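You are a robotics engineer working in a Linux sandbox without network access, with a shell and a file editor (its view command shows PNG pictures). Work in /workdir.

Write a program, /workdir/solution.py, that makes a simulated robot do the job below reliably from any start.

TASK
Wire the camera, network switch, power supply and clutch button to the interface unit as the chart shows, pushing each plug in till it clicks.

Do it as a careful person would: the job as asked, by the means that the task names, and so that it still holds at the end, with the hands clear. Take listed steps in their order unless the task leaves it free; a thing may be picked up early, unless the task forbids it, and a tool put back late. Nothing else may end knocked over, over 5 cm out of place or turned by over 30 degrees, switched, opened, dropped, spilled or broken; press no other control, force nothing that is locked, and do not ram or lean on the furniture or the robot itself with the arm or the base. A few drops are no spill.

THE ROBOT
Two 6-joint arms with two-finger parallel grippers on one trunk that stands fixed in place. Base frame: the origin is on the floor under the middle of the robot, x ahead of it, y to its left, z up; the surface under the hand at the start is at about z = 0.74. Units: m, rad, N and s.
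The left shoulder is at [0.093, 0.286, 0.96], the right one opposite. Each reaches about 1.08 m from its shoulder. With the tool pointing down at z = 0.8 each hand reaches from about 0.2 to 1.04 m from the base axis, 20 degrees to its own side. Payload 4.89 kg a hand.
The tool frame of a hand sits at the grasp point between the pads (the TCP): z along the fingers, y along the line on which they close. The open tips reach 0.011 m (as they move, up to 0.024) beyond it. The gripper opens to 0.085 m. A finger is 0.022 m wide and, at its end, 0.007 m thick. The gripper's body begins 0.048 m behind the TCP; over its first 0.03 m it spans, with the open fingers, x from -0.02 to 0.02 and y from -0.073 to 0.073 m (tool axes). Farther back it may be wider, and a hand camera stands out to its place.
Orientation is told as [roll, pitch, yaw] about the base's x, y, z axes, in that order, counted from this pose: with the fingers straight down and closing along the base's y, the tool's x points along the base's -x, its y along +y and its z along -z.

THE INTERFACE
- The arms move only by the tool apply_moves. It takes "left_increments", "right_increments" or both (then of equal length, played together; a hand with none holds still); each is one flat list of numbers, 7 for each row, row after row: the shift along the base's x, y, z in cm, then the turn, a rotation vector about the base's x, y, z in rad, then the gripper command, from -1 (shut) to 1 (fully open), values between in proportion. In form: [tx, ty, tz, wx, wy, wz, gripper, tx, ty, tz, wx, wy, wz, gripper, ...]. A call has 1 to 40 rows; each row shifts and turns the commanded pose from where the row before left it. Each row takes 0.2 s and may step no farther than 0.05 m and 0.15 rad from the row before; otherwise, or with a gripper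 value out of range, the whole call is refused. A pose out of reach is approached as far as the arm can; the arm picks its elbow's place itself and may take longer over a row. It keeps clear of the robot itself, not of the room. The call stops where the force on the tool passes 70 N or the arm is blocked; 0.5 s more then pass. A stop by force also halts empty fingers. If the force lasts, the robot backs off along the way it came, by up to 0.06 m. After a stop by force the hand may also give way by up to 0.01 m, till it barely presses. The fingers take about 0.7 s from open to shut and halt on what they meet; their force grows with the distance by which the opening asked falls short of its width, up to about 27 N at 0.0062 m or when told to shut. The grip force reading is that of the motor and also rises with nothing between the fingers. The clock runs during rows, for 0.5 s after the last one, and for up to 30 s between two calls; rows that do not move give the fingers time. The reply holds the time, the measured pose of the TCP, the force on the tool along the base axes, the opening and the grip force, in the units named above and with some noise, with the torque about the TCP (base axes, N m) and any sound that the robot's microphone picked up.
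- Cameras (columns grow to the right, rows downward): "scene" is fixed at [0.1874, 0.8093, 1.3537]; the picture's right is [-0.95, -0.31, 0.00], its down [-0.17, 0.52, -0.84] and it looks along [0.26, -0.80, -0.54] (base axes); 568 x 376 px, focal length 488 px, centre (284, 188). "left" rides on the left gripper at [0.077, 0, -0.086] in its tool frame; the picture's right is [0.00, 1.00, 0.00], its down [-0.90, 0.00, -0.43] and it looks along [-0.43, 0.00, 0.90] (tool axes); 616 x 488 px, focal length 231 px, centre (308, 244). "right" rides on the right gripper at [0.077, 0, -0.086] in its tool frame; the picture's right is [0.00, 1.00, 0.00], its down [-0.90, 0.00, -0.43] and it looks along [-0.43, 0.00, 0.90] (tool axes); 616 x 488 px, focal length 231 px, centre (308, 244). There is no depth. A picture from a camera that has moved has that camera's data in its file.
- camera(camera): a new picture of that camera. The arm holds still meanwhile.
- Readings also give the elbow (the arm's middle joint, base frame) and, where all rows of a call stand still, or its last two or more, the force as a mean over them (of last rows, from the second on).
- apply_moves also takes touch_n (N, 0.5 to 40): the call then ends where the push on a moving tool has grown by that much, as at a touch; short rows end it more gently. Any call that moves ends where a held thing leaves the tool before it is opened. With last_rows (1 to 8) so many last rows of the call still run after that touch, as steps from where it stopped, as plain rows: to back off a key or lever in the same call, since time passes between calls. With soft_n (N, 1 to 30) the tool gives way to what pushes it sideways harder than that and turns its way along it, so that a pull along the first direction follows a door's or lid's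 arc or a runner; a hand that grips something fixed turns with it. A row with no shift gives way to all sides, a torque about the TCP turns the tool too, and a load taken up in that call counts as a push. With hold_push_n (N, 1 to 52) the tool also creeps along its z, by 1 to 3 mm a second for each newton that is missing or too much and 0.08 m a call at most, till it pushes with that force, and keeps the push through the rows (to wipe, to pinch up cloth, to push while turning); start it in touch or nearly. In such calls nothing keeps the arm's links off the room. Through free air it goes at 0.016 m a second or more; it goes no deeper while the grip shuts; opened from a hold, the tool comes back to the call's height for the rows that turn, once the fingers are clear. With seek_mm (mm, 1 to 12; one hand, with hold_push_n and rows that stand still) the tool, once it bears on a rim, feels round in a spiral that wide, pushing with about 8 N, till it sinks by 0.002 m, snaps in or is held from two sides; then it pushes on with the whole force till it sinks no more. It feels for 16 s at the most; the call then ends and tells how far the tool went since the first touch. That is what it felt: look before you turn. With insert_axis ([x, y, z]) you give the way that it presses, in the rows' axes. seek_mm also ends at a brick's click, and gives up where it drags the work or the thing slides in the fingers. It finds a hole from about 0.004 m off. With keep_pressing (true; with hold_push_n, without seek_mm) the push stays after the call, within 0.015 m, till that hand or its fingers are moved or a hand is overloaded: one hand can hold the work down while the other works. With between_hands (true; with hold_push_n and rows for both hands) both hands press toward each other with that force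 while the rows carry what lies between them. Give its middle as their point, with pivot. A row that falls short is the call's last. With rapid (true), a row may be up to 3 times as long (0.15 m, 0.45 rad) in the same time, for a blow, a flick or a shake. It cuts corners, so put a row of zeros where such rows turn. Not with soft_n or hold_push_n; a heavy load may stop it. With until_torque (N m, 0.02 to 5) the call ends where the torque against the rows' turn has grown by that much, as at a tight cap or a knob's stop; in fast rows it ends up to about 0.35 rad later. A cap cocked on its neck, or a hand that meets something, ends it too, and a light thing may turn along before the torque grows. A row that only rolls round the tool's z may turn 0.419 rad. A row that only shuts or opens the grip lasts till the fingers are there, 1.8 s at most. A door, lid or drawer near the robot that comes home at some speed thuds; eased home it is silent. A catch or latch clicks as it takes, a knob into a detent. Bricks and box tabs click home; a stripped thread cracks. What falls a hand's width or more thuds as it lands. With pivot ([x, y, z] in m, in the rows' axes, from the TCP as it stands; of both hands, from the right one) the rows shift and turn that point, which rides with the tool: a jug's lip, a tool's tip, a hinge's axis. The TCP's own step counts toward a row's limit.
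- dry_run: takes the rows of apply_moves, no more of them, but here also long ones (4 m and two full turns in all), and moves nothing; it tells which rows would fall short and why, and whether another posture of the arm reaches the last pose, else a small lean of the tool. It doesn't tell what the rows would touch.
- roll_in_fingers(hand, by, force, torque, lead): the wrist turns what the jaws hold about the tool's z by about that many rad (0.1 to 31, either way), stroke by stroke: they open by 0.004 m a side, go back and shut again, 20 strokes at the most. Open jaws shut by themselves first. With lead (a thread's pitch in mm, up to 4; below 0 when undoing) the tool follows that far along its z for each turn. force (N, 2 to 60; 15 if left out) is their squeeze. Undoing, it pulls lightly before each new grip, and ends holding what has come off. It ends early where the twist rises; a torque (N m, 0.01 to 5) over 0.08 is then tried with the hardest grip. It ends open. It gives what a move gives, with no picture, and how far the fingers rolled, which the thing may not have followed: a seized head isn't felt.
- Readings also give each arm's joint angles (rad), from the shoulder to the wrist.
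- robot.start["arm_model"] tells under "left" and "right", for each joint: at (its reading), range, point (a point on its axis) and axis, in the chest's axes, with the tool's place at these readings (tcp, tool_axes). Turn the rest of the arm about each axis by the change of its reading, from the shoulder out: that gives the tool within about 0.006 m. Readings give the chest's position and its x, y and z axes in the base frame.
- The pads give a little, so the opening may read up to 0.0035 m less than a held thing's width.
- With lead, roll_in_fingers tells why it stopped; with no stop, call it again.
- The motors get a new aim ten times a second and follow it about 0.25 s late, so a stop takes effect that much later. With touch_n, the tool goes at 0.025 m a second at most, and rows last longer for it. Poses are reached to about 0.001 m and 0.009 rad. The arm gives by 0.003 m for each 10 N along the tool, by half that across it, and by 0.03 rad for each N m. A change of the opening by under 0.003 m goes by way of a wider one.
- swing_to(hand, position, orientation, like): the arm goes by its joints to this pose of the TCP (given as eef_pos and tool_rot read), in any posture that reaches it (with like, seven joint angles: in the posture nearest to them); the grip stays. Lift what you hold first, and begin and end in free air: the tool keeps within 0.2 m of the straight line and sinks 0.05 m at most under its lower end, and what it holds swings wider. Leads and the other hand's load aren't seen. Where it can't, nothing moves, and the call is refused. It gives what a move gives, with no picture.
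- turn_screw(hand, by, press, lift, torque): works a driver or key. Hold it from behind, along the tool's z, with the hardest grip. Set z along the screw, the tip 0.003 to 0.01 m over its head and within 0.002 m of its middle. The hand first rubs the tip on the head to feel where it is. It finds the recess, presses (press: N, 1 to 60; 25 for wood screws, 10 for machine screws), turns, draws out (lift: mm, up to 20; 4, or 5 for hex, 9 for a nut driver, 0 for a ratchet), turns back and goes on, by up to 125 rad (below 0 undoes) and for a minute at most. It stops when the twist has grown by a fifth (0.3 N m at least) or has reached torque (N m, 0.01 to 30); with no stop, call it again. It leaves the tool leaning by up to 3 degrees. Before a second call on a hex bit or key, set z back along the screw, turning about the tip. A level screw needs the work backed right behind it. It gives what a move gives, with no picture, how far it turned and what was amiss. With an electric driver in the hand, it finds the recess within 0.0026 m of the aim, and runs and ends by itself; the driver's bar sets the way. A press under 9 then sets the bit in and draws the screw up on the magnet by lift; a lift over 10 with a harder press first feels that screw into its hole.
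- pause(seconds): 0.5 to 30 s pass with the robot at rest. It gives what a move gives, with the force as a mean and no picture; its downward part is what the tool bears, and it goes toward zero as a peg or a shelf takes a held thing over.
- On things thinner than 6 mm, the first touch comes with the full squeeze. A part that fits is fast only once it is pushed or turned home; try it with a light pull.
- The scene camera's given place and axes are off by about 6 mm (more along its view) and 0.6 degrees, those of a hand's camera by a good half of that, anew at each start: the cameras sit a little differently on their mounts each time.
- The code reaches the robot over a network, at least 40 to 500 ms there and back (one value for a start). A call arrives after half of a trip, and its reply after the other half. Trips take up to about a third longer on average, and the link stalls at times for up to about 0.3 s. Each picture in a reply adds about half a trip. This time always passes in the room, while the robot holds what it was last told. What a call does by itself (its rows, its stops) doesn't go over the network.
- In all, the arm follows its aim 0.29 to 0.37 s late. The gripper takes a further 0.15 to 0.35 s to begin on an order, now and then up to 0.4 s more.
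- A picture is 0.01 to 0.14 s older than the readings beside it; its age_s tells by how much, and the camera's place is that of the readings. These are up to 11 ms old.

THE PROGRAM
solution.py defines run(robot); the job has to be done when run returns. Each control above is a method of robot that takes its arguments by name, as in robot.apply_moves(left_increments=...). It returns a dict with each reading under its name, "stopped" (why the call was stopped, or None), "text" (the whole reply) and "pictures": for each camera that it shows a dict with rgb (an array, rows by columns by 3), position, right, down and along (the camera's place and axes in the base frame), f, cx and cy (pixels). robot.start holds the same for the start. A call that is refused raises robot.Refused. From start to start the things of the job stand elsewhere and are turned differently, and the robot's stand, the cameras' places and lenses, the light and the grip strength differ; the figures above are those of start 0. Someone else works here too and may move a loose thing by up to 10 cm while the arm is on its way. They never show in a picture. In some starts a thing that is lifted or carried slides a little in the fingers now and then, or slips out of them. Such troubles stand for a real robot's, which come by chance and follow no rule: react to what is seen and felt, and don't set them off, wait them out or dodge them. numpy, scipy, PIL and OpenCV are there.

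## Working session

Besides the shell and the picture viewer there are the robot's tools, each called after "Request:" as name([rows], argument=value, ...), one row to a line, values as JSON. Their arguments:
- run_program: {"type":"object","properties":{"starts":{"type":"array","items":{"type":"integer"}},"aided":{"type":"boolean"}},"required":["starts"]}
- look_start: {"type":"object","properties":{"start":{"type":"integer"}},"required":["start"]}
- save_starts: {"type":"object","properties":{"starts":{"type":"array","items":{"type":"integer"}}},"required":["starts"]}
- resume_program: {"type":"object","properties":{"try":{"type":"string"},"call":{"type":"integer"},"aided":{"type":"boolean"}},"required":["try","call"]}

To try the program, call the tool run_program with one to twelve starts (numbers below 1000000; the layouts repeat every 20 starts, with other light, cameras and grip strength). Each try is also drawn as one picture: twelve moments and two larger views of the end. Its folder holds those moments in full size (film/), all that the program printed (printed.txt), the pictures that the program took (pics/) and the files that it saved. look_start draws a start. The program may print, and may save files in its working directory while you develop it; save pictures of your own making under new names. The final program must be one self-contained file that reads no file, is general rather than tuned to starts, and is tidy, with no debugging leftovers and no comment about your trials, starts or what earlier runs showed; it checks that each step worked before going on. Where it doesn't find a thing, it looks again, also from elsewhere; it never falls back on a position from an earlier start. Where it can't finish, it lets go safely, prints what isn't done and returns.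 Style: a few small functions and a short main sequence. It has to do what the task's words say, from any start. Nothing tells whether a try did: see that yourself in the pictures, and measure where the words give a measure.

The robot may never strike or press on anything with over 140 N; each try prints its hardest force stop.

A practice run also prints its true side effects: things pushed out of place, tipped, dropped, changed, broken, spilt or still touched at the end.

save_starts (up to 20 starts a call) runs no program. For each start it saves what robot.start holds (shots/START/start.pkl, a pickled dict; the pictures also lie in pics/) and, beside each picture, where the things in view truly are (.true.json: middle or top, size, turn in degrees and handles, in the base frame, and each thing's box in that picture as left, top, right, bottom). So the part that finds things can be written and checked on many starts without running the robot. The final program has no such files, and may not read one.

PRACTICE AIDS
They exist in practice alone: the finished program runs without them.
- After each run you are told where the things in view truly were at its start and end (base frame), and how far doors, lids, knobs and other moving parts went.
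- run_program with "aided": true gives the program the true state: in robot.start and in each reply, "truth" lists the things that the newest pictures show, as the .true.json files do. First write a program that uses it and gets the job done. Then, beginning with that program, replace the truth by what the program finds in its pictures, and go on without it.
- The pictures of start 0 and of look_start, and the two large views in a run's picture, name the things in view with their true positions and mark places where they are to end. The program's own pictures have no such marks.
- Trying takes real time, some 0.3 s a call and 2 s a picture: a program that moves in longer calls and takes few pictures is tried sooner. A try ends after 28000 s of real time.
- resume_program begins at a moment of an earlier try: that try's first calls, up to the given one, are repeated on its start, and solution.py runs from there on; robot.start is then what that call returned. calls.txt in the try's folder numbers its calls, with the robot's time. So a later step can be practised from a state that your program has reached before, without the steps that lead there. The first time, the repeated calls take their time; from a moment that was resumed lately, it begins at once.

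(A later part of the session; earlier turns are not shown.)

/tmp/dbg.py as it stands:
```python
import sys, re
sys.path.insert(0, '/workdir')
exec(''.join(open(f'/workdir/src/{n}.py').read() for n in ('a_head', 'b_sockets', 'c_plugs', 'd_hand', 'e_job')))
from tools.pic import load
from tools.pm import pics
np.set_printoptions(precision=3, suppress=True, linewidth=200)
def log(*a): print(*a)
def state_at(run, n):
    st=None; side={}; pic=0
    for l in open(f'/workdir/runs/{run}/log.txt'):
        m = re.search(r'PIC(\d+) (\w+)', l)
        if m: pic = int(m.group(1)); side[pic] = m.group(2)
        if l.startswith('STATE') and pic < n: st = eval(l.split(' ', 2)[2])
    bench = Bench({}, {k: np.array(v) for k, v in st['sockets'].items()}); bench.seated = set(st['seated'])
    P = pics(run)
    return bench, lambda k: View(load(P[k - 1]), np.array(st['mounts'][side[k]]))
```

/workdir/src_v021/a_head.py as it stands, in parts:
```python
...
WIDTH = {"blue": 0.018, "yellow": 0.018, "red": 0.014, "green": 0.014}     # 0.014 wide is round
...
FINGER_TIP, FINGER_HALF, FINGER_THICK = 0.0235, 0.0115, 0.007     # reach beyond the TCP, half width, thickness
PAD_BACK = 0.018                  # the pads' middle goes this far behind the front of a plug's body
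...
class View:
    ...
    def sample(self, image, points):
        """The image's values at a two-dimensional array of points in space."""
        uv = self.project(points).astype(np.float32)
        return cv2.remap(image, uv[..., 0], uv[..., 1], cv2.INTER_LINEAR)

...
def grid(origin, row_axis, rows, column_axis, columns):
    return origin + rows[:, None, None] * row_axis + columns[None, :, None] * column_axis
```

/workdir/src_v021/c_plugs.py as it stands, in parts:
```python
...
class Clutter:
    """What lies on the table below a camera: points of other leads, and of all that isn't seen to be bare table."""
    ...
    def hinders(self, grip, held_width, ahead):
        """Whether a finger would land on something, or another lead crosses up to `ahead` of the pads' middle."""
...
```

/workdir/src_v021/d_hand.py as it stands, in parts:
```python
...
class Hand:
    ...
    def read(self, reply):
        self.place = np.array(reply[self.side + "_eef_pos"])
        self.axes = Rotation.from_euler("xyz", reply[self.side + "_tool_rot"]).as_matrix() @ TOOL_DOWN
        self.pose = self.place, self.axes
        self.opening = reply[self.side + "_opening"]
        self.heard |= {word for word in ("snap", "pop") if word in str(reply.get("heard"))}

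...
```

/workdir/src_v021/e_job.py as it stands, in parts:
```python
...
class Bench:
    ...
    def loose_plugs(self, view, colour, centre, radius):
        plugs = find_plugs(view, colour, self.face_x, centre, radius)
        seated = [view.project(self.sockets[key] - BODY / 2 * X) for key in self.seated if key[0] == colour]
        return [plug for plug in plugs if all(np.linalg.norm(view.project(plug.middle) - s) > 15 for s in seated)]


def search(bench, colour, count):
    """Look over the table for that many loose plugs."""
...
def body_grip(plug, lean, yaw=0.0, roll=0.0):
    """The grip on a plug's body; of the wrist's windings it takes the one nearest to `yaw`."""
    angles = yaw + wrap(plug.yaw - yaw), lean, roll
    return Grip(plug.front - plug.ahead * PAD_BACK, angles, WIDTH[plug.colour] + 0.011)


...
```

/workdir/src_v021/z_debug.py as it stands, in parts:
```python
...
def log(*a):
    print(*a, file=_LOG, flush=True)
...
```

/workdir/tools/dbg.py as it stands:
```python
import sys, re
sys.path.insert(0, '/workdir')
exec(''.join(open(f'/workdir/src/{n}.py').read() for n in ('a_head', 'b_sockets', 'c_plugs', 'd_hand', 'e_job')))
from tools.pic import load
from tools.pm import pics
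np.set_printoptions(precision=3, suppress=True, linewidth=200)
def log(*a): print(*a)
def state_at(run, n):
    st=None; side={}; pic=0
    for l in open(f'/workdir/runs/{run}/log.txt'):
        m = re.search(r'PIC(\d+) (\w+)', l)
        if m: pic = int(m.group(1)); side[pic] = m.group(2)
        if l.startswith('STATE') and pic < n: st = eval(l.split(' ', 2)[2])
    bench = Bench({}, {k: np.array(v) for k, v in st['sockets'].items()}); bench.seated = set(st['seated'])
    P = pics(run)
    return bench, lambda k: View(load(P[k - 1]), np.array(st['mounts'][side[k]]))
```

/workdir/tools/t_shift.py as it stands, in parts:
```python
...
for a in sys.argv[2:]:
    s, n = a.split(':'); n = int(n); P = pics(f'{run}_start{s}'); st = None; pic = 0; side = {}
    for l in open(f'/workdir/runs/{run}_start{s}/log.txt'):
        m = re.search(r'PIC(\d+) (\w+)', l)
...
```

View /workdir/v/a.png

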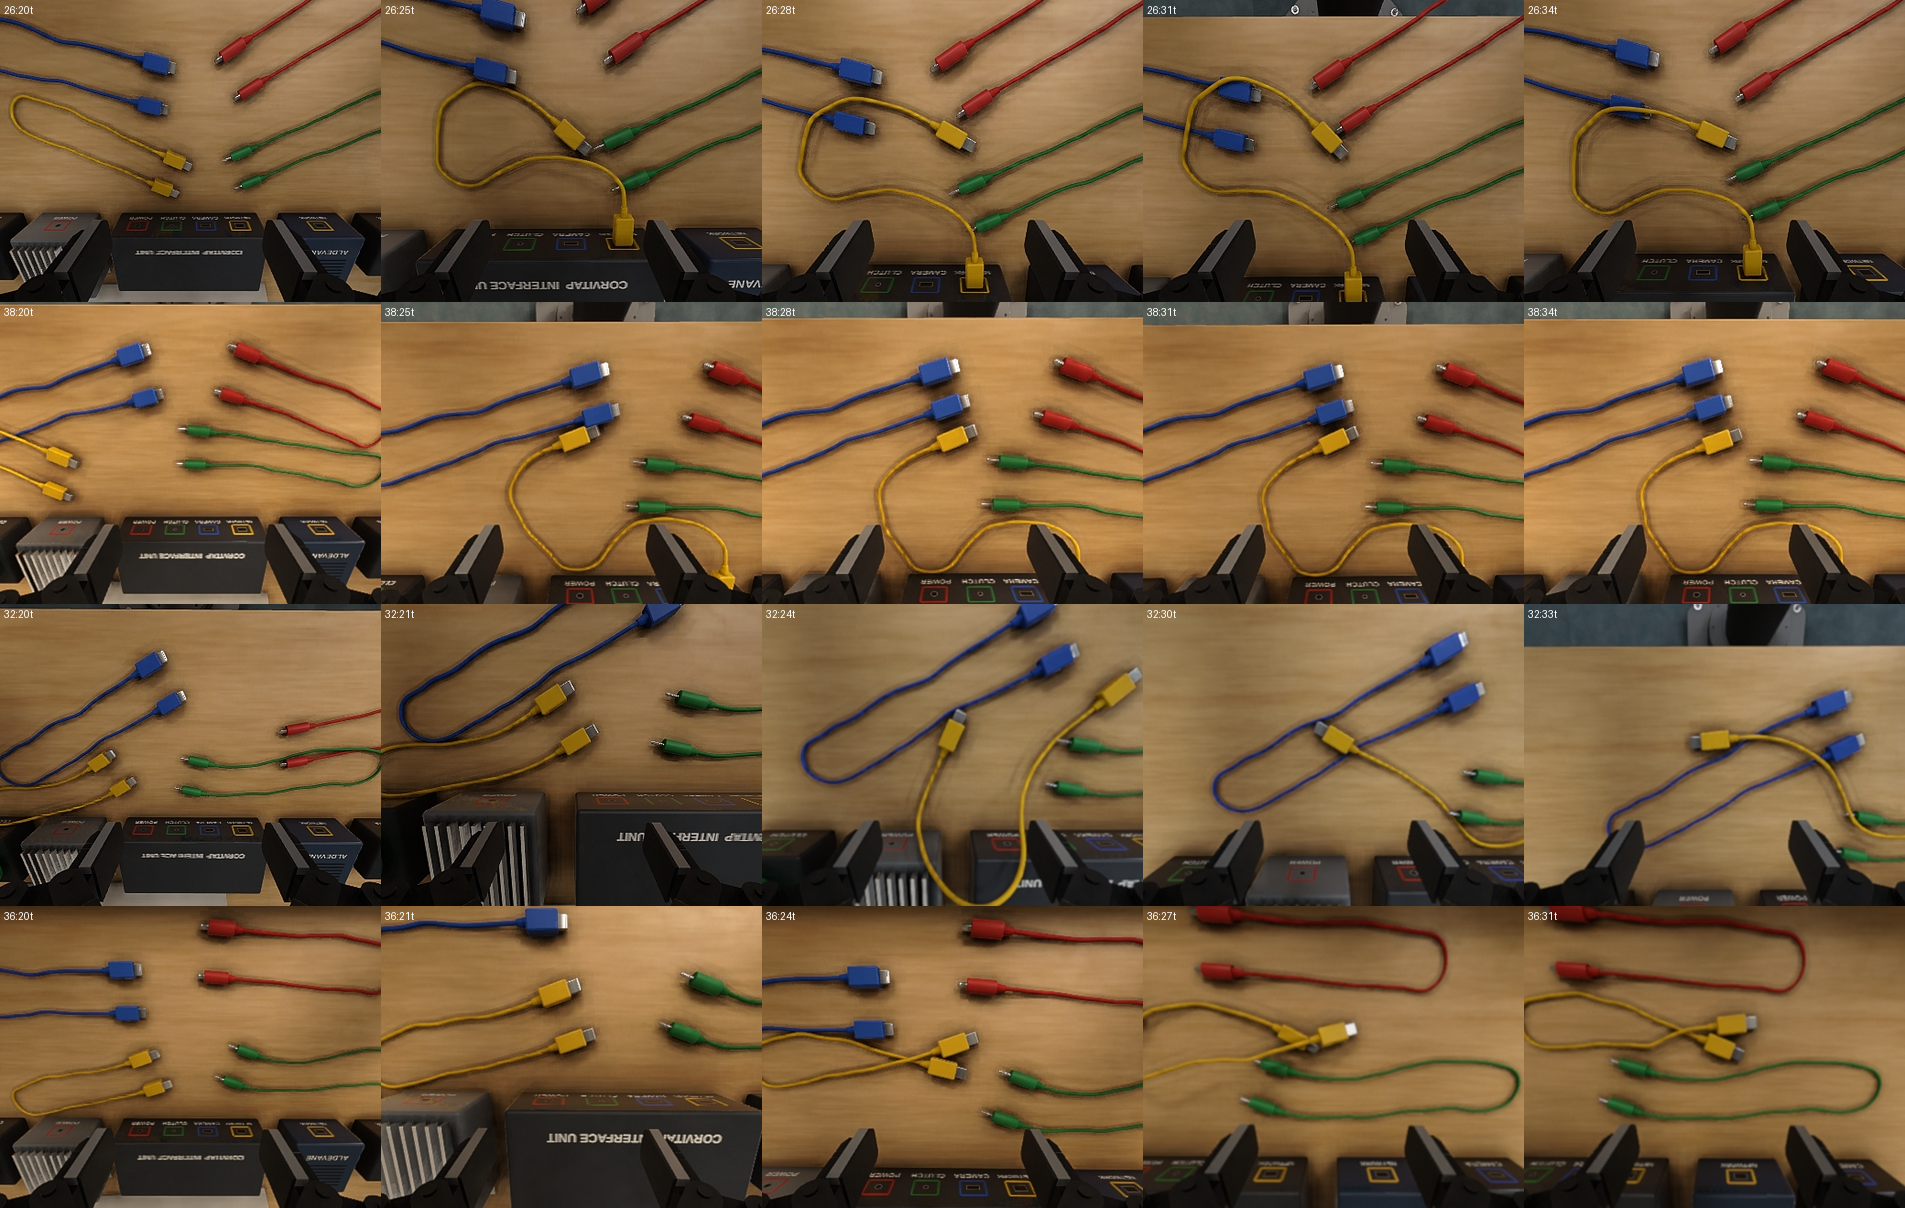

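```bash
cd /workdir && python3 - <<'EOF'
import re,glob
for f in sorted(glob.glob('runs/021_start*/log.txt')):
    L=open(f).read().split('\n'); pic=0
    for i,l in enumerate(L):
        m=re.search(r'PIC(\d+)',l)
        if m: pic=int(m.group(1))
        if l.startswith('STATE'): st=eval(l.split(' ',2)[2]); face=st['sockets']['red','unit'][0]; y0=st['sockets']['red','unit'][1]+.078
        if '?above' in l: ab=l
        if l.startswith('   grips'): g=l
        if 'BLOCKED' in l and pic<95:
            at=[float(x) for x in ab.split('[')[1].split(']')[0].split()]
            gg=re.findall(r'\((\S+), (\S+)\)',g)
            print(f[14:16],pic,l.split("'")[1][0]+l.split("'")[3][0], f'dx {at[0]-face:.3f} x {at[0]:.2f} dy {at[1]-y0:.2f}', re.search(r'yaw \S+',ab).group(0), ' '.join(('' if 'True' in a else 'A')+('H' if 'True' in b else '') or 'reach' for a,b in gg))
EOF
```

```text
21 21 yu dx -0.052 x 0.46 dy -0.12 yaw 96 A A A
22 33 bu dx -0.135 x 0.48 dy 0.00 yaw 93 H H H
22 36 bu dx -0.138 x 0.48 dy -0.03 yaw 99 A A A
26 25 yd dx -0.108 x 0.41 dy 0.03 yaw 49 H H H
26 28 yd dx -0.158 x 0.36 dy 0.05 yaw 62 H H H
26 31 yd dx -0.171 x 0.34 dy 0.05 yaw 44 H H H
26 41 yd dx -0.060 x 0.46 dy -0.03 yaw 36 A A A
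26 60 rd dx -0.286 x 0.23 dy 0.01 yaw -153 H H H H H H
26 71 gu dx -0.131 x 0.38 dy -0.00 yaw -94 A A A
27 29 bu dx -0.184 x 0.33 dy -0.14 yaw 102 H H H
27 32 bu dx -0.147 x 0.37 dy -0.13 yaw 117 H H H
28 21 yu dx -0.040 x 0.48 dy -0.01 yaw 93 A A A
28 24 yu dx -0.114 x 0.40 dy 0.08 yaw 102 H H H
28 39 bd dx -0.266 x 0.25 dy -0.11 yaw 100 H H
31 21 yu dx -0.055 x 0.61 dy -0.10 yaw 77 A A A
31 40 bd dx -0.222 x 0.44 dy 0.04 yaw 134 H H H H
31 59 gu dx -0.169 x 0.50 dy -0.08 yaw -82 H H H
31 62 gu dx -0.172 x 0.49 dy -0.04 yaw -94 A A A
32 21 yu dx -0.059 x 0.51 dy -0.11 yaw 121 A A A
32 24 yu dx -0.112 x 0.45 dy -0.14 yaw 156 H AH AH H AH AH
32 30 yu dx -0.143 x 0.42 dy -0.16 yaw -121 H H H
32 33 yu dx -0.192 x 0.37 dy -0.17 yaw -85 H H H
32 39 yu dx -0.187 x 0.38 dy -0.16 yaw -66 A A A
32 42 yu dx -0.199 x 0.37 dy -0.16 yaw -69 H H H
32 45 yu dx -0.191 x 0.37 dy 0.00 yaw -34 H H H
32 51 yu dx -0.111 x 0.45 dy -0.06 yaw -22 A A A
32 78 gu dx -0.167 x 0.40 dy 0.07 yaw -87 H H H
32 81 gu dx -0.120 x 0.45 dy -0.12 yaw -160 A A A A A A
32 88 gd dx -0.097 x 0.47 dy -0.03 yaw -134 H AH AH H AH AH
36 21 yu dx -0.058 x 0.41 dy -0.06 yaw 109 A A A
36 24 yu dx -0.152 x 0.31 dy 0.00 yaw 109 H H H
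36 31 yu dx -0.137 x 0.33 dy 0.18 yaw 68 H H H
36 34 yu dx -0.158 x 0.31 dy 0.23 yaw 158 H H H H H H
36 44 yd dx -0.111 x 0.35 dy -0.08 yaw -32 A A A
36 50 yd dx -0.104 x 0.36 dy -0.12 yaw -64 A A A
36 53 bu dx -0.171 x 0.29 dy -0.09 yaw 93 H H H
36 80 gu dx -0.113 x 0.35 dy -0.08 yaw -103 AH AH AH
36 94 yd dx -0.254 x 0.21 dy 0.19 yaw 155 H H H H H H
38 25 yd dx -0.173 x 0.39 dy -0.08 yaw 110 H H H
38 28 yd dx -0.170 x 0.39 dy -0.06 yaw 112 H H H
38 31 yd dx -0.172 x 0.39 dy -0.06 yaw 114 H H H
38 34 yd dx -0.167 x 0.40 dy -0.05 yaw 110 H H H
38 44 bu dx -0.201 x 0.36 dy -0.06 yaw 108 A A A
38 63 rd dx -0.269 x 0.30 dy -0.02 yaw -117 H H H
39 25 yd dx -0.179 x 0.44 dy -0.03 yaw 96 H H H
39 56 gu dx -0.168 x 0.45 dy -0.09 yaw -88 H H H
```

```bash
cd /workdir && cat > tools/t_hind.py <<'EOF'
"""python3 tools/t_hind.py RUN start:pic ... : rectified view with clutter and finger boxes"""
exec(open('/workdir/tools/dbg.py').read())
run = sys.argv[1]; ims = []
for a in sys.argv[2:]:
    s, n = a.split(':'); n = int(n); pic = 0
    for l in open(f'/workdir/runs/{run}_start{s}/log.txt'):
        m = re.search(r'PIC(\d+) (\w+)', l)
        if m: pic = int(m.group(1))
        if pic == n and '?above' in l:
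            colour = l.split()[1]; at = np.array(l.split('[')[1].split(']')[0].split(), float); break
    bench, V = state_at(f'{run}_start{s}', n); view = V(n)
    plug = min(bench.loose_plugs(view, colour, at, 0.05), key=lambda p: np.linalg.norm(p.middle - at))
    clutter = Clutter(view, colour); grip = body_grip(plug, 0.1); k = 0.00033
    st = np.arange(-150, 150) * k
    im = np.clip(view.sample(view.balanced, grid(grip.pad - 0.002 * Z, -plug.ahead, st, -plug.axes[:, 1], st)), 0, 255).astype(np.uint8)
    for pts, col in ((clutter.things, (255, 255, 255)), (clutter.foreign, (255, 0, 255))):
        q = (pts - grip.pad) @ plug.axes
        for x, y, _ in q[(abs(q[:, :2]) < 0.03).all(1)]:
            cv2.circle(im, (int(150 - y / k), int(150 - x / k)), 1 if col[1] == 0 else 0, col, -1)
    o = grip.width / 2 + FINGER_THICK + 0.0015; h = FINGER_HALF + .002
    cv2.rectangle(im, (int(150 - o / k), int(150 - h / k)), (int(150 + o / k), int(150 + h / k)), (0, 255, 255), 1)
    cv2.putText(im, a + ' ' + str(int(clutter.hinders(grip, WIDTH[colour], PAD_BACK + .002))), (5, 20), 0, 0.6, (255, 255, 255), 2)
    ims.append(im)
while len(ims) % 6: ims.append(ims[0] * 0)
cv2.imwrite('/workdir/v/a.png', np.vstack([np.hstack(ims[i:i + 6]) for i in range(0, len(ims), 6)])[..., ::-1])
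EOF
python3 tools/t_hind.py 021 22:33 26:25 26:28 26:31 26:60 27:29 27:32 28:24 28:39 31:40 31:59 32:45 32:78 36:24 36:53 38:34 38:63 39:25 39:56 32:88 36:80 36:94 32:33 36:34
```

```text
(no output)
```

View /workdir/v/a.png

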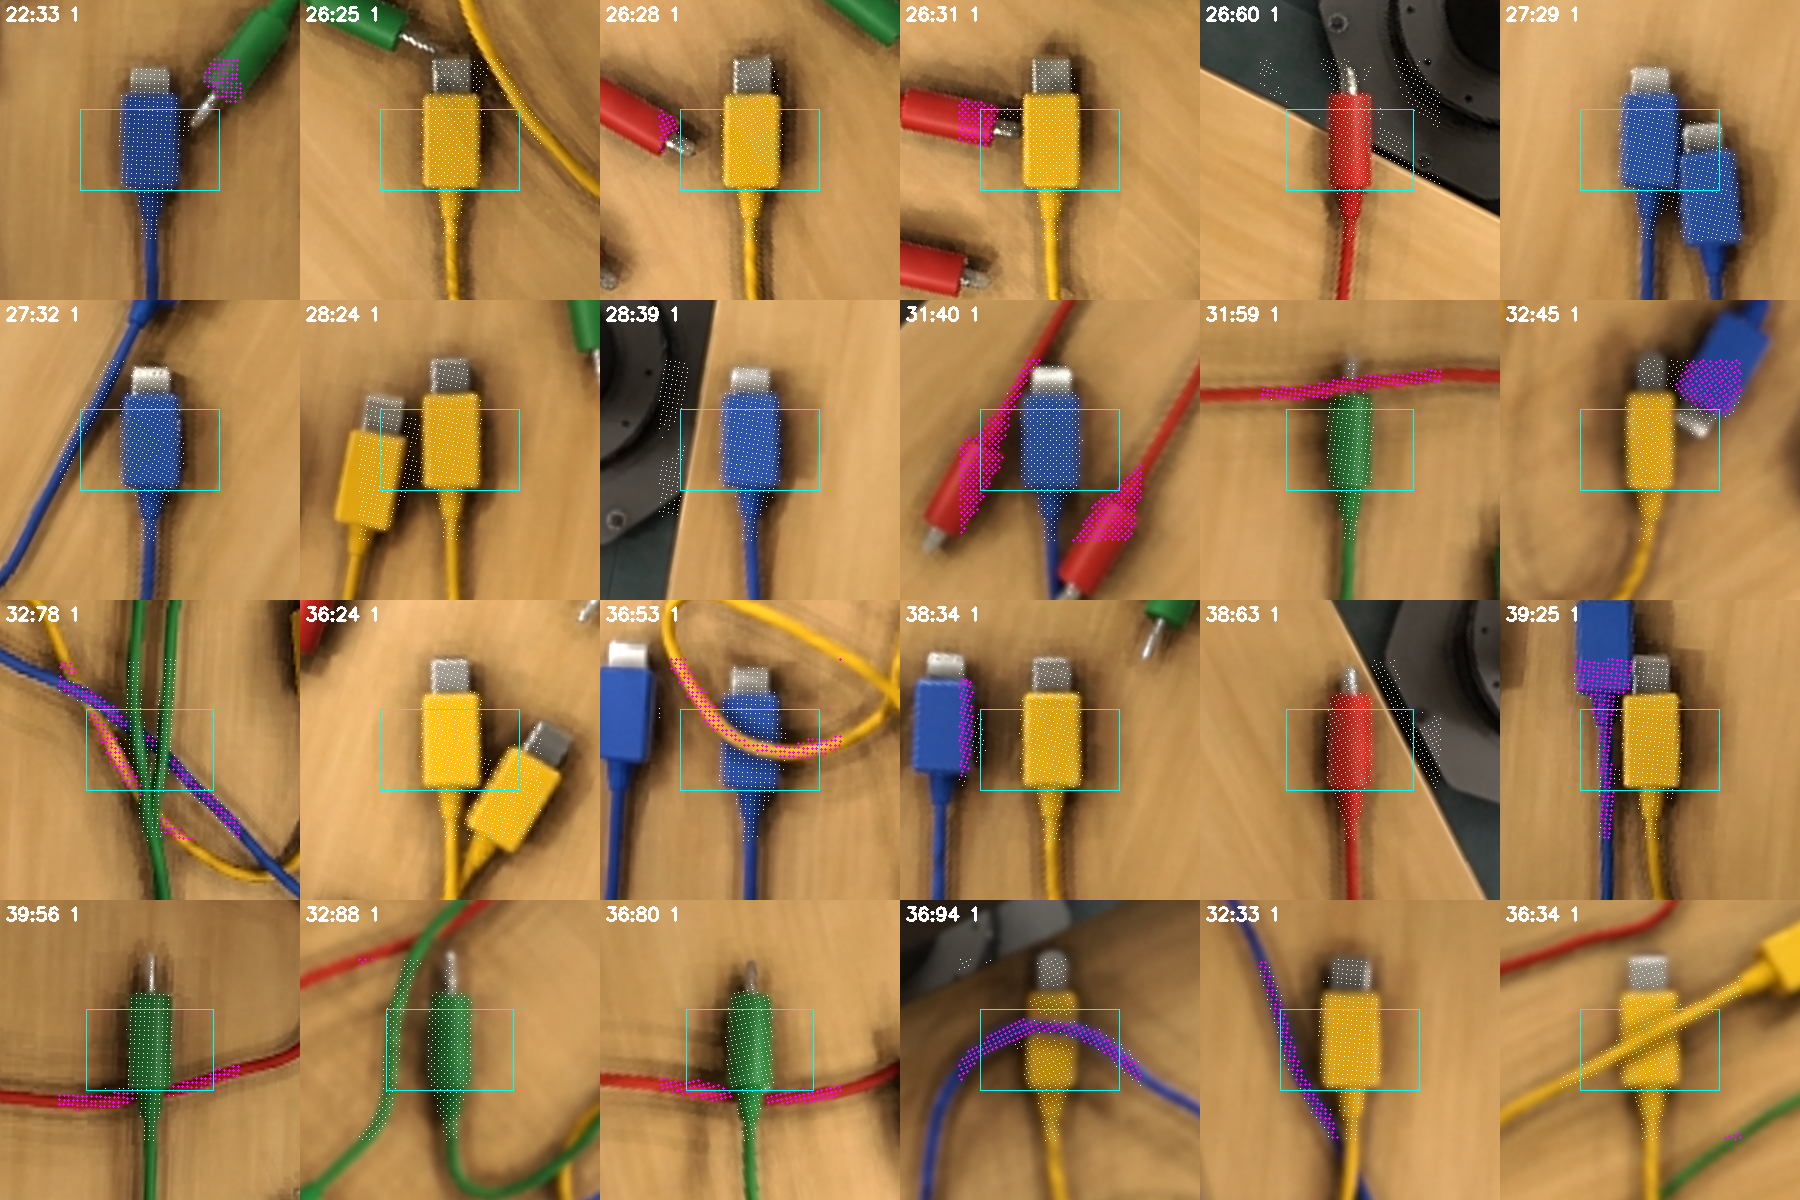

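```bash
cd /workdir && python3 tools/t_shift.py 021 38:25 38:28 38:31 26:25 26:28 32:21 32:30 32:33 32:39 36:21 36:24 36:31; grep "^-- drag" runs/021_start38/log.txt runs/021_start32/log.txt | head -12 | cut -c1-200
```

```text
38:25 [(1, 1), (1, 1), (1, 1)] 40 1.4 ((2, array([ 0.424, -0.07 ,  0.747]), np.float64(1.6)), array([-1.119,  0.   ,  0.   ]), array([-1.542,  0.   ,  0.   ]))
38:28 [(1, 1), (1, 1), (1, 1)] 40 1.0 ((0, array([ 0.424, -0.07 ,  0.747]), np.float64(1.6)), array([-1.181,  0.   ,  0.   ]), array([-1.542,  0.   ,  0.   ]))
38:31 [(1, 1), (1, 1), (1, 1)] 40 1.1 ((0, array([ 0.424, -0.07 ,  0.747]), np.float64(1.6)), array([-1.159,  0.   ,  0.   ]), array([-1.542,  0.   ,  0.   ]))
26:25 [(1, 1), (1, 1), (1, 1)] 40 1.6 ((0, array([ 0.365, -0.07 ,  0.747]), np.float64(0.8000000000000003)), array([0.854, 0.   , 0.   ]), array([0.8, 0. , 0. ]))
26:28 [(1, 1), (1, 1), (1, 1)] 40 2.0 ((0, array([ 0.385, -0.08 ,  0.747]), np.float64(1.2000000000000002)), array([1.082, 0.   , 0.   ]), array([1.2, 0. , 0. ]))
32:21 [(0, 0), (0, 0), (0, 0)] 4 0.7 ((0, array([0.415, 0.08 , 0.747]), np.float64(1.6)), array([-1.027,  0.   ,  0.3  ]), array([-1.542,  0.   ,  0.3  ]))
32:30 [(1, 1), (1, 1), (1, 1)] 40 1.3 ((4, array([ 0.355, -0.15 ,  0.747]), np.float64(-1.6)), array([1.137, 0.   , 0.   ]), array([1.542, 0.   , 0.   ]))
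32:33 [(1, 1), (1, 1), (1, 1)] 29 2.0 ((10, array([ 0.345, -0.14 ,  0.747]), np.float64(-1.6)), array([1.208, 0.   , 0.   ]), array([1.542, 0.   , 0.   ]))
32:39 [(1, 0), (1, 0), (1, 0)] 32 1.9 ((0, array([ 0.355, -0.13 ,  0.747]), np.float64(-1.2000000000000002)), array([-1.148,  0.   ,  0.   ]), array([-1.2,  0. ,  0. ]))
36:21 [(0, 0), (0, 0), (0, 0)] 4 0.8 ((0, array([ 0.325, -0.051,  0.747]), np.float64(1.6)), array([-1.239,  0.   ,  0.3  ]), array([-1.542,  0.   ,  0.3  ]))
36:24 [(1, 1), (1, 1), (1, 1)] 40 1.9 ((12, array([0.325, 0.099, 0.747]), np.float64(1.6)), array([-1.348,  0.   ,  0.   ]), array([-1.542,  0.   ,  0.   ]))
36:31 [(1, 1), (1, 1), (1, 1)] 36 1.7 ((8, array([0.305, 0.229, 0.747]), np.float64(1.6)), array([1.189, 0.   , 0.   ]), array([1.6, 0. , 0. ]))
runs/021_start38/log.txt:-- drag right [ 0.4077 -0.1239  0.743 ] [-1.1198  0.      0.    ] 4 0 (2, array([ 0.4244, -0.07  ,  0.747 ]), np.float64(1.6))
runs/021_start38/log.txt:-- drag right [ 0.4067 -0.0856  0.743 ] [-1.1813  0.      0.    ] 4 0 (0, array([ 0.4244, -0.07  ,  0.747 ]), np.float64(1.6))
runs/021_start38/log.txt:-- drag right [ 0.4101 -0.0991  0.743 ] [-1.1594  0.      0.    ] 4 0 (2, array([ 0.4344, -0.07  ,  0.747 ]), np.float64(1.6))
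runs/021_start38/log.txt:-- drag right [ 0.4171 -0.1058  0.743 ] [-1.1246  0.      0.    ] 4 0 (4, array([ 0.4344, -0.07  ,  0.747 ]), np.float64(1.6))
runs/021_start38/log.txt:-- drag right [ 0.3721 -0.0915  0.743 ] [-1.263  0.     0.   ] 4 0 (0, array([ 0.3744, -0.03  ,  0.747 ]), np.float64(1.6))
runs/021_start38/log.txt:-- drag right [0.365  0.1989 0.743 ] [1.257 0.    0.   ] 1 4 0.1215
runs/021_start38/log.txt:-- drag right [0.3096 0.0025 0.743 ] [1.0935 0.     0.    ] 4 0 (0, array([ 0.3344, -0.05  ,  0.747 ]), np.float64(-1.6))
runs/021_start38/log.txt:-- drag left [0.4856 0.2943 0.743 ] [-0.2573  0.      0.    ] 1 4 0.015000000000000013
runs/021_start32/log.txt:-- drag left [ 0.5228 -0.0915  0.743 ] [-1.0267  0.      0.3   ] 4 0 (0, array([0.4154, 0.0799, 0.747 ]), np.float64(1.6))
runs/021_start32/log.txt:-- drag right [ 0.4819 -0.0994  0.743 ] [-0.4265  0.      0.    ] 4 0 (0, array([ 0.4654, -0.0401,  0.747 ]), np.float64(1.6))
runs/021_start32/log.txt:-- drag right [ 0.4497 -0.0623  0.743 ] [1.1368 0.     0.    ] 4 0 (4, array([ 0.3554, -0.1501,  0.747 ]), np.float64(-1.6))
runs/021_start32/log.txt:-- drag right [ 0.3786 -0.0329  0.743 ] [1.2081 0.     0.    ] 4 0 (10, array([ 0.3454, -0.1401,  0.747 ]), np.float64(-1.6))
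```

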